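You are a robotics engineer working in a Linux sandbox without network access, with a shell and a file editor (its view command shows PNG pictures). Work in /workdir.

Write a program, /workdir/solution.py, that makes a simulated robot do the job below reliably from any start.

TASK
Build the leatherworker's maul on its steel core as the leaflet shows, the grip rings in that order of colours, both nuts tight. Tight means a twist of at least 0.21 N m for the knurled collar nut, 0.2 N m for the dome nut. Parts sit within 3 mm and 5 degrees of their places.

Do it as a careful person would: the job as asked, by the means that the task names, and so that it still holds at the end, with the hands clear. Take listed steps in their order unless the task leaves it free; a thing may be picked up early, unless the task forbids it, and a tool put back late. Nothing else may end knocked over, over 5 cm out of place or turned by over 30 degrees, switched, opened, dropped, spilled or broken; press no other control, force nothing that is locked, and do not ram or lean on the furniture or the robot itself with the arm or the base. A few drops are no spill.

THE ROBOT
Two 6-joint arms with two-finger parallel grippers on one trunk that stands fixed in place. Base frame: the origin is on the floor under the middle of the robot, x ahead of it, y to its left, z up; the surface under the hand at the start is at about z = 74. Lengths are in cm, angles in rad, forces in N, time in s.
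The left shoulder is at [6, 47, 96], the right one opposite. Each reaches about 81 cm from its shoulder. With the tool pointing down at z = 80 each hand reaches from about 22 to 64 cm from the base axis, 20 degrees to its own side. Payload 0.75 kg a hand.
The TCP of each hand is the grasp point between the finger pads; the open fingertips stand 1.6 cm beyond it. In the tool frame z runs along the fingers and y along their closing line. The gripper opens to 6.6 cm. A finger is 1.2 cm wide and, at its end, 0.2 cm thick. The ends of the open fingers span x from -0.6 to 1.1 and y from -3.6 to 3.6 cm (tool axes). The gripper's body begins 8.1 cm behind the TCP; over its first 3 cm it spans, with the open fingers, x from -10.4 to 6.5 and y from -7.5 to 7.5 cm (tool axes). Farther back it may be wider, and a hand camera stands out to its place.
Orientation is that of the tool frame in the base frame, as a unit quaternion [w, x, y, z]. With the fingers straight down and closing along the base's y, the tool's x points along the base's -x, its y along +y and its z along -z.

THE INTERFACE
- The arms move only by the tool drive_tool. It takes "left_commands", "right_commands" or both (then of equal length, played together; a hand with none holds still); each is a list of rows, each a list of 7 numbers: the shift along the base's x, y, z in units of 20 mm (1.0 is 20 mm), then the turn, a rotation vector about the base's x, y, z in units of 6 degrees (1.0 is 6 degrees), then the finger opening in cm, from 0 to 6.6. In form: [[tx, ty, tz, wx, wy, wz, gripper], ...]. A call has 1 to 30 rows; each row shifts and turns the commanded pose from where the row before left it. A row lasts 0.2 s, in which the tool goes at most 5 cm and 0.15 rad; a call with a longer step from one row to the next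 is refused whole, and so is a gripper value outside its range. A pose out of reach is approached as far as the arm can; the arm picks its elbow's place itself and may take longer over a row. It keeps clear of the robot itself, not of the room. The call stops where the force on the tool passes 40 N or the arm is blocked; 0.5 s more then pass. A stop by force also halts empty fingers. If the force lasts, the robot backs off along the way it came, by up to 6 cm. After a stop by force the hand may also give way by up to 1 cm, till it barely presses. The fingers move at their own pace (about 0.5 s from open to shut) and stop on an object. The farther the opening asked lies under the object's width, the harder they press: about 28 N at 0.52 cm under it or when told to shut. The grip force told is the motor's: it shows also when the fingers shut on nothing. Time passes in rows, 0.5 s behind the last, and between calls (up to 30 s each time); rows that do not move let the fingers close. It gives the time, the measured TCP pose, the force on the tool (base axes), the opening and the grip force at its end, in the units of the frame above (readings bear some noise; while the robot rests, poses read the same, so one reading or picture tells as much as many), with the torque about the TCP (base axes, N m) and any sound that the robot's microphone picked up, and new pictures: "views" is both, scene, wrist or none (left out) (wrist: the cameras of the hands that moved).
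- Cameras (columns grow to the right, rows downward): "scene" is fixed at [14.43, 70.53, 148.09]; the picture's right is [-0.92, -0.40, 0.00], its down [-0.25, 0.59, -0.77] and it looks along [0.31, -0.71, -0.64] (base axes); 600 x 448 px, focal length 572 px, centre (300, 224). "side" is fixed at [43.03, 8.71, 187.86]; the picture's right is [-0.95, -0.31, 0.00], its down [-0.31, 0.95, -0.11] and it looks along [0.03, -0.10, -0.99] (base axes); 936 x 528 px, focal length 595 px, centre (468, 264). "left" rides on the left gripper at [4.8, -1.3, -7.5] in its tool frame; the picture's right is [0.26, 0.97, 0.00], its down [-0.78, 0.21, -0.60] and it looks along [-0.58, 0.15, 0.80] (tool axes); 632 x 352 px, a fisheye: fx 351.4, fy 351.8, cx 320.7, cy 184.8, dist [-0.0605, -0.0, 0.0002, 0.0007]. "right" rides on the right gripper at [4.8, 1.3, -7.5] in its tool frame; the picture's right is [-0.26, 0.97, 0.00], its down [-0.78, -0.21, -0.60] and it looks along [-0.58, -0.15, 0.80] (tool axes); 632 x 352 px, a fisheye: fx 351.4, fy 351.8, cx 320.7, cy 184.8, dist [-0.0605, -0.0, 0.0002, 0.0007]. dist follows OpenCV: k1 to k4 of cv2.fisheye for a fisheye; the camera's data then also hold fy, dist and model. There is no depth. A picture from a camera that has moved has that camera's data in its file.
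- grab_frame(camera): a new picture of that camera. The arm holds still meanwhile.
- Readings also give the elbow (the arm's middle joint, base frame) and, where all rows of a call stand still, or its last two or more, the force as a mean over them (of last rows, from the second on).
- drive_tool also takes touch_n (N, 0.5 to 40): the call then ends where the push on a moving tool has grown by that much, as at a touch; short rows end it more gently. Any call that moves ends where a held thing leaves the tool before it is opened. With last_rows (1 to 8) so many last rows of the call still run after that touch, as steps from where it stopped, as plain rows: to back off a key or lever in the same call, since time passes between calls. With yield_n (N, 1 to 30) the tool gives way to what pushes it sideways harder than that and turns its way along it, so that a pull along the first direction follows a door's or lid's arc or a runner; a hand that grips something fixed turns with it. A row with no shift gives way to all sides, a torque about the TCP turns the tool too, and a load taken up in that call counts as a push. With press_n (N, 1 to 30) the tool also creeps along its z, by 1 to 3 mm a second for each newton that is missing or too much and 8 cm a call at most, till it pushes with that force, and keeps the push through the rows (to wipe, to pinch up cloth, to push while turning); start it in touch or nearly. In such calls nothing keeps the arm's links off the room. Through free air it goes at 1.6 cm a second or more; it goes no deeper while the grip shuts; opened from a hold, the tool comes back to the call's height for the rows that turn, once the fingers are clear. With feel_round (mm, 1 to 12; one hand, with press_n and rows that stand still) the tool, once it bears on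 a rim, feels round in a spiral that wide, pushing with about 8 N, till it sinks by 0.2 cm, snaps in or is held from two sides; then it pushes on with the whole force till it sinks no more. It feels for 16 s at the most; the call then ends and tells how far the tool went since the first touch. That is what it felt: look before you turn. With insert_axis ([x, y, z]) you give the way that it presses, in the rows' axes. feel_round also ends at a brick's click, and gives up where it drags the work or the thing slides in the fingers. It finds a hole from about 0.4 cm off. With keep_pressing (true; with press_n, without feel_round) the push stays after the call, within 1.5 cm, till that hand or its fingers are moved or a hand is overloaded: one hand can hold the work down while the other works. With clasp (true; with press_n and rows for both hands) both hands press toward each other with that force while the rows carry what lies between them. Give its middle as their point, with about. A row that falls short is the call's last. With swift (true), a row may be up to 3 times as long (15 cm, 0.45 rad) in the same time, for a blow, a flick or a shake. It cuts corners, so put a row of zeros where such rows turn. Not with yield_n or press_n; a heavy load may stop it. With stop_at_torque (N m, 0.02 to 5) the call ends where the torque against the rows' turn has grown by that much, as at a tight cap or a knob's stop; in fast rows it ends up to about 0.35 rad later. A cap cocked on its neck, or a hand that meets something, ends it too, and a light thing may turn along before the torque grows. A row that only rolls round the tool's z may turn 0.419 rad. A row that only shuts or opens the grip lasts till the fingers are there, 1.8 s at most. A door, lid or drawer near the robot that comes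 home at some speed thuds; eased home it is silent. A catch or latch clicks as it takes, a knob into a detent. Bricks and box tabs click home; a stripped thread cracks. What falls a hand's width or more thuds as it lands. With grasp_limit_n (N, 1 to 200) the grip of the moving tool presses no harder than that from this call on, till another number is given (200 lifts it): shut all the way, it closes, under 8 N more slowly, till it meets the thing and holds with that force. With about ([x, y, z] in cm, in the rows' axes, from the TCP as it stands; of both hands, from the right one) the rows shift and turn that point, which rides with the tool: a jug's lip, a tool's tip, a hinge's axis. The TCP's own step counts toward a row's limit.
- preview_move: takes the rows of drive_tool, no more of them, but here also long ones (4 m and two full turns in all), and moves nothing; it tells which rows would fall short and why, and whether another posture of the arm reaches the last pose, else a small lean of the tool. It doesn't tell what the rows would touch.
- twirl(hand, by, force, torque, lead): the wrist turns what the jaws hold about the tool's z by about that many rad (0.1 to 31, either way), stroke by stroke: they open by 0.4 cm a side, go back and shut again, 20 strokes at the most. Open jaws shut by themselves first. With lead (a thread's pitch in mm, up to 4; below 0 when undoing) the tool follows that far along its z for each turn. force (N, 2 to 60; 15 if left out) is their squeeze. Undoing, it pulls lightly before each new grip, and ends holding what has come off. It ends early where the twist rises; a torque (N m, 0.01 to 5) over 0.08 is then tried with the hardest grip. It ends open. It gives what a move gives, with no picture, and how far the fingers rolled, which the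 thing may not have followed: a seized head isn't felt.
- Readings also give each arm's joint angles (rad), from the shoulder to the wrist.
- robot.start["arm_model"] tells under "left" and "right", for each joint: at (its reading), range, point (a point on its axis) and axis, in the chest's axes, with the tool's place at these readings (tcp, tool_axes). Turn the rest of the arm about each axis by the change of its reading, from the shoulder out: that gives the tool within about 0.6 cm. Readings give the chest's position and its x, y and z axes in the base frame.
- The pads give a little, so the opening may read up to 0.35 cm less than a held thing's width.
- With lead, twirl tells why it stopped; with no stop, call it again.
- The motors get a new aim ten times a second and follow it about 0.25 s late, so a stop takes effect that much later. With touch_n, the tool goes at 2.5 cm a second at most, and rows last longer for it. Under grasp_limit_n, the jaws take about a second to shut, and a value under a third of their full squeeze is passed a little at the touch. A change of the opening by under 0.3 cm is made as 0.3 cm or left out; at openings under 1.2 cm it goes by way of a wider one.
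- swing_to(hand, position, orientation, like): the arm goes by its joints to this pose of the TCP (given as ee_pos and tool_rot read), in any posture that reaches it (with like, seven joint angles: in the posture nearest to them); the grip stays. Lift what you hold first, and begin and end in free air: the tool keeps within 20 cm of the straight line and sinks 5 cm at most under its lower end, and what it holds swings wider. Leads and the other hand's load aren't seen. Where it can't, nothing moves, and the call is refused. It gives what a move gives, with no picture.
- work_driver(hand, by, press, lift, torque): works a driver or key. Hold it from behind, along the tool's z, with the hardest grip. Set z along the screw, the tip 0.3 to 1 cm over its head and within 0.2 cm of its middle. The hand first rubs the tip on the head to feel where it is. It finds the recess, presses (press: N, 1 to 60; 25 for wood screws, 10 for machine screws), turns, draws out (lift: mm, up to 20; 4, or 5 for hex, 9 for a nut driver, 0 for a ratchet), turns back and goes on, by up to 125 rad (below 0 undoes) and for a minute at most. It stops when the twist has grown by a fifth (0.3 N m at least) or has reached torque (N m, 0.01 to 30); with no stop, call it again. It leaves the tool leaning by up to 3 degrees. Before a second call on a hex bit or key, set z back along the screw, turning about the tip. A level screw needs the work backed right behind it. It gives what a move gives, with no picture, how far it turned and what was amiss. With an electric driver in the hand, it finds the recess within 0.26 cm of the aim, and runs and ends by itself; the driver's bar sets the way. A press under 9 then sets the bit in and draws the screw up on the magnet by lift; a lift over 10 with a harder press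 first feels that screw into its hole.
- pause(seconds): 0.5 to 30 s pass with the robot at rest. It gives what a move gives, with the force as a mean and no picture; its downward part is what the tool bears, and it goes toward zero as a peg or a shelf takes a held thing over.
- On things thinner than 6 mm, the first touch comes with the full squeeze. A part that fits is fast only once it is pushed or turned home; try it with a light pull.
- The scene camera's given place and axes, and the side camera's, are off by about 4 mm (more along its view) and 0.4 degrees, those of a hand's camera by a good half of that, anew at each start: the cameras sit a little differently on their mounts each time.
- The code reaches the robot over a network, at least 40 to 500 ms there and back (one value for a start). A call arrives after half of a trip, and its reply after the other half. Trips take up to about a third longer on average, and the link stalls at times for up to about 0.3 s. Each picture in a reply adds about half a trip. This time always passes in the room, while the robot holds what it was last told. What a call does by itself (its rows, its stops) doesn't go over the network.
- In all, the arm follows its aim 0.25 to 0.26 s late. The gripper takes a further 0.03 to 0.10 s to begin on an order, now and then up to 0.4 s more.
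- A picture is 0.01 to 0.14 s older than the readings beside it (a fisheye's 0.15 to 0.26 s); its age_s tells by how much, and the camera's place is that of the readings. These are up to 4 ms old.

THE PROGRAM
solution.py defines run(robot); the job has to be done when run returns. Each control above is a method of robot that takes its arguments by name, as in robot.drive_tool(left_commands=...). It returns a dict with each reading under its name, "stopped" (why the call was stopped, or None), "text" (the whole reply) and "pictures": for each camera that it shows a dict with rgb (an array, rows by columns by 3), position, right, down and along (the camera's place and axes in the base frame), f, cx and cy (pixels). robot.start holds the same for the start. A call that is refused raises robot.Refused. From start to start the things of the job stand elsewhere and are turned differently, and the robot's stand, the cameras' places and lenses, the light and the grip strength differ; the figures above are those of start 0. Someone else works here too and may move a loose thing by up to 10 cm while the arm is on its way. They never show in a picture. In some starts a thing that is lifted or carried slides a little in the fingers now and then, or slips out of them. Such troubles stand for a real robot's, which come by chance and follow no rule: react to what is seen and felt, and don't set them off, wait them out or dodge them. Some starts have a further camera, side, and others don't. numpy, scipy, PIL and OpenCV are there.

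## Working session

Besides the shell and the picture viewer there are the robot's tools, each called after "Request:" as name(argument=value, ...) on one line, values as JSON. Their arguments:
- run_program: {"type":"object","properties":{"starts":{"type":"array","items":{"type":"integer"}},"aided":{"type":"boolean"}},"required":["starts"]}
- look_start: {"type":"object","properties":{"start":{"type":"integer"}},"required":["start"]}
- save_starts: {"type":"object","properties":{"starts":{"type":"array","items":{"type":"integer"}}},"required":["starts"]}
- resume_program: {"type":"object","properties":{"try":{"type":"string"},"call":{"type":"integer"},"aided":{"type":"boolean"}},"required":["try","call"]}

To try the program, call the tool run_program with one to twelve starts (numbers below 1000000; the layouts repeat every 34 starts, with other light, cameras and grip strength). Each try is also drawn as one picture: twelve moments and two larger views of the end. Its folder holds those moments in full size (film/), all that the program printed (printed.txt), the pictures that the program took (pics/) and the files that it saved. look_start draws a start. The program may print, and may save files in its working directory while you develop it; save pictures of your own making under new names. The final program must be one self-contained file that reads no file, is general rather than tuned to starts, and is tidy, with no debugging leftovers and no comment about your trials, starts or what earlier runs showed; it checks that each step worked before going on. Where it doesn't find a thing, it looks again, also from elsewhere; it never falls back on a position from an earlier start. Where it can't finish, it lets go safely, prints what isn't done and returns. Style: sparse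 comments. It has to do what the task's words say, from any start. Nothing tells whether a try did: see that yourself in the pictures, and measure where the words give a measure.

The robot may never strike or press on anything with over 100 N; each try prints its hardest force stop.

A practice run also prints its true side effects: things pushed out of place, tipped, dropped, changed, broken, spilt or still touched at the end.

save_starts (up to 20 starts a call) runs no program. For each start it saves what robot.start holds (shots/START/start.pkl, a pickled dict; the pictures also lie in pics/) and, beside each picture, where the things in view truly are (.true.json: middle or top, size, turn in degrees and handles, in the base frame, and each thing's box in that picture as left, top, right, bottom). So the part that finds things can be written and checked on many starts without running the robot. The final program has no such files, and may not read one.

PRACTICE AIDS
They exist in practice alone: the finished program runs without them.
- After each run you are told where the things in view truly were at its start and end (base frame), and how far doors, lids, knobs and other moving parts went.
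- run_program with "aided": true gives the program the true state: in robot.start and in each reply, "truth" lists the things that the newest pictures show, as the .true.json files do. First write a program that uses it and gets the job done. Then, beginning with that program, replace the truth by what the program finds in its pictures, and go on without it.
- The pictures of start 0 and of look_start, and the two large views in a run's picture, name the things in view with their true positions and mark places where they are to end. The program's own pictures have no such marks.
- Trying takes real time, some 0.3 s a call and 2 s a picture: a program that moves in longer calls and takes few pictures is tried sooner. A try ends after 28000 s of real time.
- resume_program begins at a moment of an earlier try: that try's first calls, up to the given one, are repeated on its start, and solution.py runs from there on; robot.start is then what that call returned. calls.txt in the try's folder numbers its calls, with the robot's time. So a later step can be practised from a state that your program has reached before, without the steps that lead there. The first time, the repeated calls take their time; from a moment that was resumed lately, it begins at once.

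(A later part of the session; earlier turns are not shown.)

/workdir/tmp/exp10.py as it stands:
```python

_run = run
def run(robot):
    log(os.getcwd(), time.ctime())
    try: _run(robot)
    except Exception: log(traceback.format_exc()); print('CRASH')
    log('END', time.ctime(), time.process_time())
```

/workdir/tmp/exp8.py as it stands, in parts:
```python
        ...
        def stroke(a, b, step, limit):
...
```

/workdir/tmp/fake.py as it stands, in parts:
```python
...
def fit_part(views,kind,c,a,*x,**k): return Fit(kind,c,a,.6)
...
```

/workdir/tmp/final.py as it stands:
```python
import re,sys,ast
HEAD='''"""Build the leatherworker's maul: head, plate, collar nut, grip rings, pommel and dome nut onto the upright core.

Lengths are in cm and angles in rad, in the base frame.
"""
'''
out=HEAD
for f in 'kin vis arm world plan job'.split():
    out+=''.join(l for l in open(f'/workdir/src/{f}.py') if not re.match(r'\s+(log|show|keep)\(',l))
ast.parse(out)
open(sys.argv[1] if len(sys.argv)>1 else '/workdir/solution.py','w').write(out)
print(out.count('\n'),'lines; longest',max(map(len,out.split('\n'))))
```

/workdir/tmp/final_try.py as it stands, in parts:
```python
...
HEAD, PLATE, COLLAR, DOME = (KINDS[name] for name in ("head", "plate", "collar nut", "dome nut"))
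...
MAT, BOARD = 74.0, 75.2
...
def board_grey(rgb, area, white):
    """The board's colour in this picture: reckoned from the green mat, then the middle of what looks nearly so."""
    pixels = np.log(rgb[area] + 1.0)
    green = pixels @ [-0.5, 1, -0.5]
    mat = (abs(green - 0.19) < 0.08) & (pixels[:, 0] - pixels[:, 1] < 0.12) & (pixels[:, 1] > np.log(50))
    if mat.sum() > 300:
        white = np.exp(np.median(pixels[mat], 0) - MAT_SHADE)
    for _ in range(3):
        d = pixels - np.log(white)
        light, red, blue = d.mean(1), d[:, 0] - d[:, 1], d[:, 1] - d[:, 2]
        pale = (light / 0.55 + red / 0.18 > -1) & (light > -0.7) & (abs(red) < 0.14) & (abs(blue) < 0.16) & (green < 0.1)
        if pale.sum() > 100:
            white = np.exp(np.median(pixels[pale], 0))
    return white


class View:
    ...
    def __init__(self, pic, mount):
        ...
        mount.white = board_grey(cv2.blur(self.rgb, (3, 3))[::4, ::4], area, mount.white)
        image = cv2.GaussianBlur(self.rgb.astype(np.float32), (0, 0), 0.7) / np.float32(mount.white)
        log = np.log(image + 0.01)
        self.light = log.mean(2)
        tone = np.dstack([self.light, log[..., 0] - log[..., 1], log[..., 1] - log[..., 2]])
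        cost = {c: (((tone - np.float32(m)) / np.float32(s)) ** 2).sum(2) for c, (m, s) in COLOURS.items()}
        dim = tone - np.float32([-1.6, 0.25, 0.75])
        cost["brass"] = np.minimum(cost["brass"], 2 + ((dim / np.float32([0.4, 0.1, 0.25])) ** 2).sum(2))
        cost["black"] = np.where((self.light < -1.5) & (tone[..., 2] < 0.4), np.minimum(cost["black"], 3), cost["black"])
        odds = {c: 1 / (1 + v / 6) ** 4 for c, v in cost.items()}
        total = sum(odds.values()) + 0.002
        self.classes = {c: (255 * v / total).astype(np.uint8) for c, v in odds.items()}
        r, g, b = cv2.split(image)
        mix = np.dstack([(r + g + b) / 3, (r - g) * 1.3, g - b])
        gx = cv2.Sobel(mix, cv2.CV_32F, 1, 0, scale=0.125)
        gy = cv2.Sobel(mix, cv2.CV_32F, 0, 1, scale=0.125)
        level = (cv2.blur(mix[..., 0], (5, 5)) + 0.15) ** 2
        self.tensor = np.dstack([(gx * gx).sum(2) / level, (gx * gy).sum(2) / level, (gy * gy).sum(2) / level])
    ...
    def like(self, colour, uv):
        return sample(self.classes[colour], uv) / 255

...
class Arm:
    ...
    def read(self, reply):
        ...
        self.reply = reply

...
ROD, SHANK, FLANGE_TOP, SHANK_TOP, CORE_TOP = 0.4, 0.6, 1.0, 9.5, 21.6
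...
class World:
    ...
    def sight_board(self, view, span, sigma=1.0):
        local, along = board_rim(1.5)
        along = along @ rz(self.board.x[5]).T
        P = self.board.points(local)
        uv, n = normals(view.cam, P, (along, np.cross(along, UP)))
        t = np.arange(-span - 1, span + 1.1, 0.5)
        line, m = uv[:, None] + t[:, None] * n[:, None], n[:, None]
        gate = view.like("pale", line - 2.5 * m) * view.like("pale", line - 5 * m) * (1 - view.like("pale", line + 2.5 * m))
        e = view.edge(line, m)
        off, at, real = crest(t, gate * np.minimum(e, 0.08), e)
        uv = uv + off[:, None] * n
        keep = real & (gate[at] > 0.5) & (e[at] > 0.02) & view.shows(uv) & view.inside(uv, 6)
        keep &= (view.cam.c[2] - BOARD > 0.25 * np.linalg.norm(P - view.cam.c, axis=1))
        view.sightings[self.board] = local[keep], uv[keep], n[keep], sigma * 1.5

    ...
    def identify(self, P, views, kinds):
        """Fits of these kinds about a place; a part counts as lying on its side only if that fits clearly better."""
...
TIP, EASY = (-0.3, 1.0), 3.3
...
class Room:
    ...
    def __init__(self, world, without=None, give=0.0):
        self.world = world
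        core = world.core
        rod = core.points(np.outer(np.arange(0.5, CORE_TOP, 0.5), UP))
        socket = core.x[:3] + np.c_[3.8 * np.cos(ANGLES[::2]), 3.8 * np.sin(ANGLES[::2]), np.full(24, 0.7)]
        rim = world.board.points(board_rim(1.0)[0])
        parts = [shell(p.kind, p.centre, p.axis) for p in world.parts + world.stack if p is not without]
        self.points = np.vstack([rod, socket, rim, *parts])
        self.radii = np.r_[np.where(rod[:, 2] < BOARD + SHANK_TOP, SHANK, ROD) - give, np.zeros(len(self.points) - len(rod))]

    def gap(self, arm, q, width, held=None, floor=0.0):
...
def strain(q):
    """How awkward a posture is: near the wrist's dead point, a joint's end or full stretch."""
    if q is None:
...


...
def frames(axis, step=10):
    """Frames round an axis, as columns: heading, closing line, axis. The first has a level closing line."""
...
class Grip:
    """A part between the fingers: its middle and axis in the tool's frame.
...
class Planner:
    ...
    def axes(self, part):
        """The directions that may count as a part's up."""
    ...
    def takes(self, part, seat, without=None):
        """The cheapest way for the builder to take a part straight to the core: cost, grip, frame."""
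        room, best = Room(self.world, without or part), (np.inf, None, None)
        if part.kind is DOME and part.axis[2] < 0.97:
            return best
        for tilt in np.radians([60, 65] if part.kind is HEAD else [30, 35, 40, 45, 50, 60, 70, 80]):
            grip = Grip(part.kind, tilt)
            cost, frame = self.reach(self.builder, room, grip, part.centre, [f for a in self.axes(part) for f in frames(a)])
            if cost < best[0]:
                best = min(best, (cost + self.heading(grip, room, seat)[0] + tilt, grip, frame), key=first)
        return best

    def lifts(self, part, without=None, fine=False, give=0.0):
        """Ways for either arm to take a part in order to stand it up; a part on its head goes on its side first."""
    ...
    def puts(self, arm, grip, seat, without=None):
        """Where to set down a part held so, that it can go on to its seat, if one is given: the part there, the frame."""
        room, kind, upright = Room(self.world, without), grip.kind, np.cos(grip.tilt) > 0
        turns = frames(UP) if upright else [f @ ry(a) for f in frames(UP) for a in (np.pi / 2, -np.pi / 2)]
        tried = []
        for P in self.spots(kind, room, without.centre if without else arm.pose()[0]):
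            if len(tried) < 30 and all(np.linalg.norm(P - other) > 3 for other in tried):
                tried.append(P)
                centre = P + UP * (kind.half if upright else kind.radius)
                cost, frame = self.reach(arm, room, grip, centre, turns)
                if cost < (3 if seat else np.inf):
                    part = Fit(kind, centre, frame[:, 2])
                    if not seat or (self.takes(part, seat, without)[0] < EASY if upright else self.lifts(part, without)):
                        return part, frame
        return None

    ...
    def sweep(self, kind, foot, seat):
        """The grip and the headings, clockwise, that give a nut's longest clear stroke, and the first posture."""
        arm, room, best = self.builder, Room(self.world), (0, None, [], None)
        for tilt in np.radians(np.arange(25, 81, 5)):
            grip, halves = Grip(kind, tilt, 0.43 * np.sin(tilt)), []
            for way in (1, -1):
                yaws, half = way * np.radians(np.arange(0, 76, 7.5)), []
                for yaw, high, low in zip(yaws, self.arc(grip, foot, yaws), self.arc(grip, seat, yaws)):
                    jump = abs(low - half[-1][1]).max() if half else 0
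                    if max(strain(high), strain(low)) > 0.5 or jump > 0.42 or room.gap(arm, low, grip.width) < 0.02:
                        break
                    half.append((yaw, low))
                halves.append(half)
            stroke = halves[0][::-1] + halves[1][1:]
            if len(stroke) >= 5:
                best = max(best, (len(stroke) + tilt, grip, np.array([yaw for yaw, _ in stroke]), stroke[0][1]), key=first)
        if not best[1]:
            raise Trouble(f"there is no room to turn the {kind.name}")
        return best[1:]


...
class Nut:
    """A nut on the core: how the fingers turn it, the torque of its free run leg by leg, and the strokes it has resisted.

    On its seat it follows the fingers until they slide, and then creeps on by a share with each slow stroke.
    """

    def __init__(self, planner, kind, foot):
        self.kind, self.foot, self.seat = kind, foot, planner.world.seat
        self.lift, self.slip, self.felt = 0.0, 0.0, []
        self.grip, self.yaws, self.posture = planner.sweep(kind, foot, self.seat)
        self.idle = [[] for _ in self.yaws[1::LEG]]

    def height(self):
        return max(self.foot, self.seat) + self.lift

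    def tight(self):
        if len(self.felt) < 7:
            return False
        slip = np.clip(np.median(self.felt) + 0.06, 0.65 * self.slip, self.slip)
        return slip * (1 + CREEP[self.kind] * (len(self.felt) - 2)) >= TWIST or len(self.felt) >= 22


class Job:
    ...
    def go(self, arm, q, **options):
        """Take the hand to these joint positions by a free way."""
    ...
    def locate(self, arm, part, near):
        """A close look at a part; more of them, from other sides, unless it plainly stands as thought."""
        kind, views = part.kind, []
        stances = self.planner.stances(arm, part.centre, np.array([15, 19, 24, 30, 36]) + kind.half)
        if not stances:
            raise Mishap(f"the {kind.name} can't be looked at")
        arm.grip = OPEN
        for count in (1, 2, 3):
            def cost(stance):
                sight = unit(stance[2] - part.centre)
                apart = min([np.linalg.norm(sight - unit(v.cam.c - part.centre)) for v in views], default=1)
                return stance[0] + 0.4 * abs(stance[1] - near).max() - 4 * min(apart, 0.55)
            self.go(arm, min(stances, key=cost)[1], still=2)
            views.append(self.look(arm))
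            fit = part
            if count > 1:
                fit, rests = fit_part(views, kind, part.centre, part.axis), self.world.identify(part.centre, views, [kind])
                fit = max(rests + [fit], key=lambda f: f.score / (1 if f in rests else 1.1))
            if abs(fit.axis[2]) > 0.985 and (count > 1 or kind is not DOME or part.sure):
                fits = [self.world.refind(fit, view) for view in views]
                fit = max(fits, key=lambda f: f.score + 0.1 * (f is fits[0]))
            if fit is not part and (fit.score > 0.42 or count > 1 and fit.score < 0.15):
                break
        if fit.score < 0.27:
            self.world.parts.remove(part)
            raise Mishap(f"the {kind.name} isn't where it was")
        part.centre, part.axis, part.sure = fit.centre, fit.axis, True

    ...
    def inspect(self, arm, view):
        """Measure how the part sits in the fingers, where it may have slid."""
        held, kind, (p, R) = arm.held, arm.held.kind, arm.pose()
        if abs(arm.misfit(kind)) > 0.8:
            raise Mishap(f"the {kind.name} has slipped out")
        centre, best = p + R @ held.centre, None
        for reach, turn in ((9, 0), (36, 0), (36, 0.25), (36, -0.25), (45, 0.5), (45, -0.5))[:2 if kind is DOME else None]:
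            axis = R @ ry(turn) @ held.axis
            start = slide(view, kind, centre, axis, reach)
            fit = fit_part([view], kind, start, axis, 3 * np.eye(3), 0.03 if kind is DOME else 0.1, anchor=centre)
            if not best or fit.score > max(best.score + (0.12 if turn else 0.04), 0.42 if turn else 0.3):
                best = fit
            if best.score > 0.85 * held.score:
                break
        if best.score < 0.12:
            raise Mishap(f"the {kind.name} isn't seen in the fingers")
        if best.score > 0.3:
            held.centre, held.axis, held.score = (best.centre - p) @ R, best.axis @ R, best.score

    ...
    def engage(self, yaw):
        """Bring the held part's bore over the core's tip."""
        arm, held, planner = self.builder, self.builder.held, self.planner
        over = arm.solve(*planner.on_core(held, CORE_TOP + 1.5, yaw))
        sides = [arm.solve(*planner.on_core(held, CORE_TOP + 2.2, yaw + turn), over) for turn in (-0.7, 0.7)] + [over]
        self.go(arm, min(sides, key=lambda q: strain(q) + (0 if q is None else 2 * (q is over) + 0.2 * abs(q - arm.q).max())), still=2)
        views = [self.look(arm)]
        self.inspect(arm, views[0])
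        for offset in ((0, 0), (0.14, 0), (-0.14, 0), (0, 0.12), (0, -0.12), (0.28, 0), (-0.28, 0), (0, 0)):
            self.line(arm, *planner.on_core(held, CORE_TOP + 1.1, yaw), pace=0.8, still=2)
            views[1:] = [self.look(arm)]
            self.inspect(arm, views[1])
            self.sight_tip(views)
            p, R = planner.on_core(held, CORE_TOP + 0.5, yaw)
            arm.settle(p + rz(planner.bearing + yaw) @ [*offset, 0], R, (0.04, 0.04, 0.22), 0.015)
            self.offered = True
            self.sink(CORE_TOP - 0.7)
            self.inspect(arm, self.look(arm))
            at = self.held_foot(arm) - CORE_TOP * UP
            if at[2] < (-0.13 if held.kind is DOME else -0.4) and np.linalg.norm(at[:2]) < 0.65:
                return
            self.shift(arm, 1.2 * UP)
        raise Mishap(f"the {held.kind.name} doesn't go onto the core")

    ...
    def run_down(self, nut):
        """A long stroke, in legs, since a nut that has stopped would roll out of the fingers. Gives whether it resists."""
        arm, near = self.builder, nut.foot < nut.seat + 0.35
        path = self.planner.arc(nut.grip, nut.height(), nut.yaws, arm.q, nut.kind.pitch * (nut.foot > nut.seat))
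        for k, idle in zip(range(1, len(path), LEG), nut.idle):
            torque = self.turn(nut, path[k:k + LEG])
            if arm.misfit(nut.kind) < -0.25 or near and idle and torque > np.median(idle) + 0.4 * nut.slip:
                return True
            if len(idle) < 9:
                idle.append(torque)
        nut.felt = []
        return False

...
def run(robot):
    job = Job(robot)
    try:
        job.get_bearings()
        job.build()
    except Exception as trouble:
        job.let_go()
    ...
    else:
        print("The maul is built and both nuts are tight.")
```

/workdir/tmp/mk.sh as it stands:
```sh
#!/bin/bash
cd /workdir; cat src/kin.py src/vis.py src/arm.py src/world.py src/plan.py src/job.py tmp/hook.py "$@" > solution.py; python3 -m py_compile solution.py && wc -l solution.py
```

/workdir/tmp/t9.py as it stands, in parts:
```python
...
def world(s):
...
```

```bash
cd /workdir; python3 - <<'E'
def sub(f,pairs):
    s=open(f'src/{f}.py').read()
    for a,b in pairs:
        assert s.count(a)==1,(f,a,s.count(a))
        s=s.replace(a,b)
    open(f'src/{f}.py','w').write(s)
sub('vis',[
("        pale = (light / 0.55 + red / 0.18 > -1) & (light > -0.7) & (abs(red) < 0.14) & (abs(blue) < 0.16) & (green < 0.1)\n",
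 "        pale = (light / 0.55 + red / 0.18 > -1) & (light > -0.7)\n        pale &= (abs(red) < 0.14) & (abs(blue) < 0.16) & (green < 0.1)\n"),
('''        cost["black"] = np.where((self.light < -1.5) & (tone[..., 2] < 0.4), np.minimum(cost["black"], 3), cost["black"])
''','''        dark = (self.light < -1.5) & (tone[..., 2] < 0.4)
        cost["black"] = np.where(dark, np.minimum(cost["black"], 3), cost["black"])
''')])
sub('world',[
('''        gate = view.like("pale", line - 2.5 * m) * view.like("pale", line - 5 * m) * (1 - view.like("pale", line + 2.5 * m))
''','''        inner, deeper, outer = (view.like("pale", line + d * m) for d in (-2.5, -5, 2.5))
        gate = inner * deeper * (1 - outer)
''')])
sub('plan',[
('''        self.radii = np.r_[np.where(rod[:, 2] < BOARD + SHANK_TOP, SHANK, ROD) - give, np.zeros(len(self.points) - len(rod))]
''','''        self.radii = np.zeros(len(self.points))
        self.radii[:len(rod)] = np.where(rod[:, 2] < BOARD + SHANK_TOP, SHANK, ROD) - give
'''),
('''        for tilt in np.radians([60, 65] if part.kind is HEAD else [30, 35, 40, 45, 50, 60, 70, 80]):
            grip = Grip(part.kind, tilt)
            cost, frame = self.reach(self.builder, room, grip, part.centre, [f for a in self.axes(part) for f in frames(a)])
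''','''        turns = [f for a in self.axes(part) for f in frames(a)]
        for tilt in np.radians([60, 65] if part.kind is HEAD else [30, 35, 40, 45, 50, 60, 70, 80]):
            grip = Grip(part.kind, tilt)
            cost, frame = self.reach(self.builder, room, grip, part.centre, turns)
'''),
('''"""Where to set down a part held so, that it can go on to its seat, if one is given: the part there, the frame."""''',
 '''"""Where to set down a part held so, that it can go on to its seat, if one is given: the part, the frame."""'''),
('''                    if not seat or (self.takes(part, seat, without)[0] < EASY if upright else self.lifts(part, without)):
''','''                    if not seat or (self.takes(part, seat, without)[0] < EASY if upright
                                    else self.lifts(part, without)):
'''),
('''                best = max(best, (len(stroke) + tilt, grip, np.array([yaw for yaw, _ in stroke]), stroke[0][1]), key=first)
''','''                yaws = np.array([yaw for yaw, _ in stroke])
                best = max(best, (len(stroke) + tilt, grip, yaws, stroke[0][1]), key=first)
''')])
sub('job',[
('''"""A nut on the core: how the fingers turn it, the torque of its free run leg by leg, and the strokes it has resisted.''',
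 '''"""A nut on the core: how the fingers turn it, the torque of its free run leg by leg, and that felt on its seat.'''),
('''                fit, rests = fit_part(views, kind, part.centre, part.axis), self.world.identify(part.centre, views, [kind])
''','''                fit = fit_part(views, kind, part.centre, part.axis)
                rests = self.world.identify(part.centre, views, [kind])
'''),
('''        for reach, turn in ((9, 0), (36, 0), (36, 0.25), (36, -0.25), (45, 0.5), (45, -0.5))[:2 if kind is DOME else None]:
''','''        turned = [] if kind is DOME else [(36, 0.25), (36, -0.25), (45, 0.5), (45, -0.5)]
        for reach, turn in [(9, 0), (36, 0)] + turned:
'''),
('''        self.go(arm, min(sides, key=lambda q: strain(q) + (0 if q is None else 2 * (q is over) + 0.2 * abs(q - arm.q).max())), still=2)
''','''        costs = [np.inf if q is None else strain(q) + 2 * (q is over) + 0.2 * abs(q - arm.q).max() for q in sides]
        self.go(arm, sides[np.argmin(costs)], still=2)
'''),
('''"""A long stroke, in legs, since a nut that has stopped would roll out of the fingers. Gives whether it resists."""''',
 '''"""A long stroke, in legs, since a nut that has stopped rolls out of the fingers. Gives whether it resists."""'''),
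('''print("The maul is built and both nuts are tight.")''','''print("The maul is built; both nuts are on their seats and reckoned tight from the torque felt.")''')])
E
tmp/mk.sh tmp/exp10.py; sed -n 1,200p tmp/fake.py | head -60; (timeout 500 python3 tmp/fake.py 3 26 2>&1 | tail -4); python3 tmp/t24.py 027_start207 027_start205
```

```text
1972 solution.py
exec(open('/workdir/tmp/t9.py').read().split("if __name__")[0])
import traceback
V=os.environ.get('V')
def log(*a):
    if V or a[0]=='MISHAP': print(*a)
def show(*a): pass
def truth(*a): pass
def keep(*a): pass
def sounds(a): return []
MOST,HARD,LIMIT=.62,1,lambda h:200
class Bot:
    def __init__(s,start):
        s.start=start;s.r=dict(start);s.r['stopped']=None;s.calls=0;s.pics=0;s.r['text']='';s.turn=0
        s.A={n:Arm(s,n) for n in('left','right')}
        s.pose={n:fk(a.shoulder,a.q) for n,a in s.A.items()};s.q={n:a.q for n,a in s.A.items()}
        for n in s.A: s.put(n)
    def put(s,n):
        p,R=s.pose[n];x,y,z,w=Rotation.from_matrix(R).as_quat()
        s.r[n+'_ee_pos']=p;s.r[n+'_tool_rot']=[w,x,y,z];s.r[n+'_joint angles']=np.insert(s.q[n]*s.A[n].signs,2,0)
    def drive_tool(s,left_commands=None,right_commands=None,**o):
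        n='left' if left_commands else 'right';rows=np.array(left_commands or right_commands);assert len(rows)<=30
        s.calls+=1;s.r=dict(s.r);s.r['clock']+=.9
        for r in rows:
            p,R=s.pose[n];assert np.linalg.norm(r[:3])*2<=5 and np.linalg.norm(rad(r[3:6]*6))<=.15
            s.pose[n]=p+2*r[:3],rot(rad(r[3:6]*6))@R;q=ik(s.A[n].shoulder,*s.pose[n],s.q[n])
            if q is not None: s.q[n]=q
            s.r['clock']+=max(.2,np.linalg.norm(r[:3])*2/2.5*('touch_n' in o))
        s.r[n+'_finger_force']=25.;s.r[n+'_width']=rows[-1,6] if rows[-1,6] else 2*s.job.cur.radius-.1
        s.put(n);return s.r
    class Refused(Exception): pass
    def swing_to(s,hand,position,orientation,like):
        n=hand;s.r=dict(s.r);s.r['clock']+=1.5;s.calls+=1
        s.q[n]=np.delete(like,2)*s.A[n].signs;s.pose[n]=fk(s.A[n].shoulder,s.q[n]);s.put(n);return s.r
def lead(self,q,heading): return q
Arm.lead=lead;Arm.learn=lambda s,m:None
_send=Arm.send
def send(s,c,*a,**k):
    r=_send(s,c,*a,**k)
    if V and len(c) and abs(s.q-c[-1]).max()>.01: print("  !!",s.q,c[-1])
    return r
Arm.send=send
class Vw:
    def __init__(s,arm):
        p,R=arm.pose();s.cam=Fake(0);s.cam.c=p+R@[4.8,0,-7.5]
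def fit_part(views,kind,c,a,*x,**k): return Fit(kind,c,a,.6)
def slide(v,k,c,a,r): return c
World.refind=lambda s,part,v:Fit(part.kind,part.centre,part.axis,.6)
World.identify=lambda s,*a:[]
World.sight_core=lambda *a:1
World.adjust=lambda *a:0
World.take_stock=lambda *a:0
def picture(s,name,mount):
    s.robot.pics+=1
    return Vw(mount) if name in('left','right') else None
Job.picture=picture
_foot=Job.foot_of
def foot_of(s,kind,foot,view):
    return foot,.5
Job.foot_of=foot_of
_turn=Job.turn
3 left 0 calls 971 pics 144 clock 2039 cpu 14
26 left 0 calls 1182 pics 155 clock 2376 cpu 30
027_start207 ['92/136=0.68', '117/136=0.86', '238/417=0.57', '449/605=0.74'] [ 50.86 -13.62] 69.58811082550902
027_start205 ['97/127=0.76', '92/136=0.68', '266/480=0.55', '429/607=0.71'] [51.06 -8.11] 69.51311866101469
```

```bash
cd /workdir; python3 tmp/final.py; cp solution.py tmp/final_v1.py; cp -r src src_bak_0100; grep -n "log(\|show(\|keep(\|open(\|pickle\|traceback\|truth" solution.py | grep -v "np.log(" ; python3 -m pyflakes solution.py 2>/dev/null; python3 -c "import solution; print(solution.run)"
```

```text
1889 lines; longest 120
<function run at 0x7f4d2ca0f880>
```

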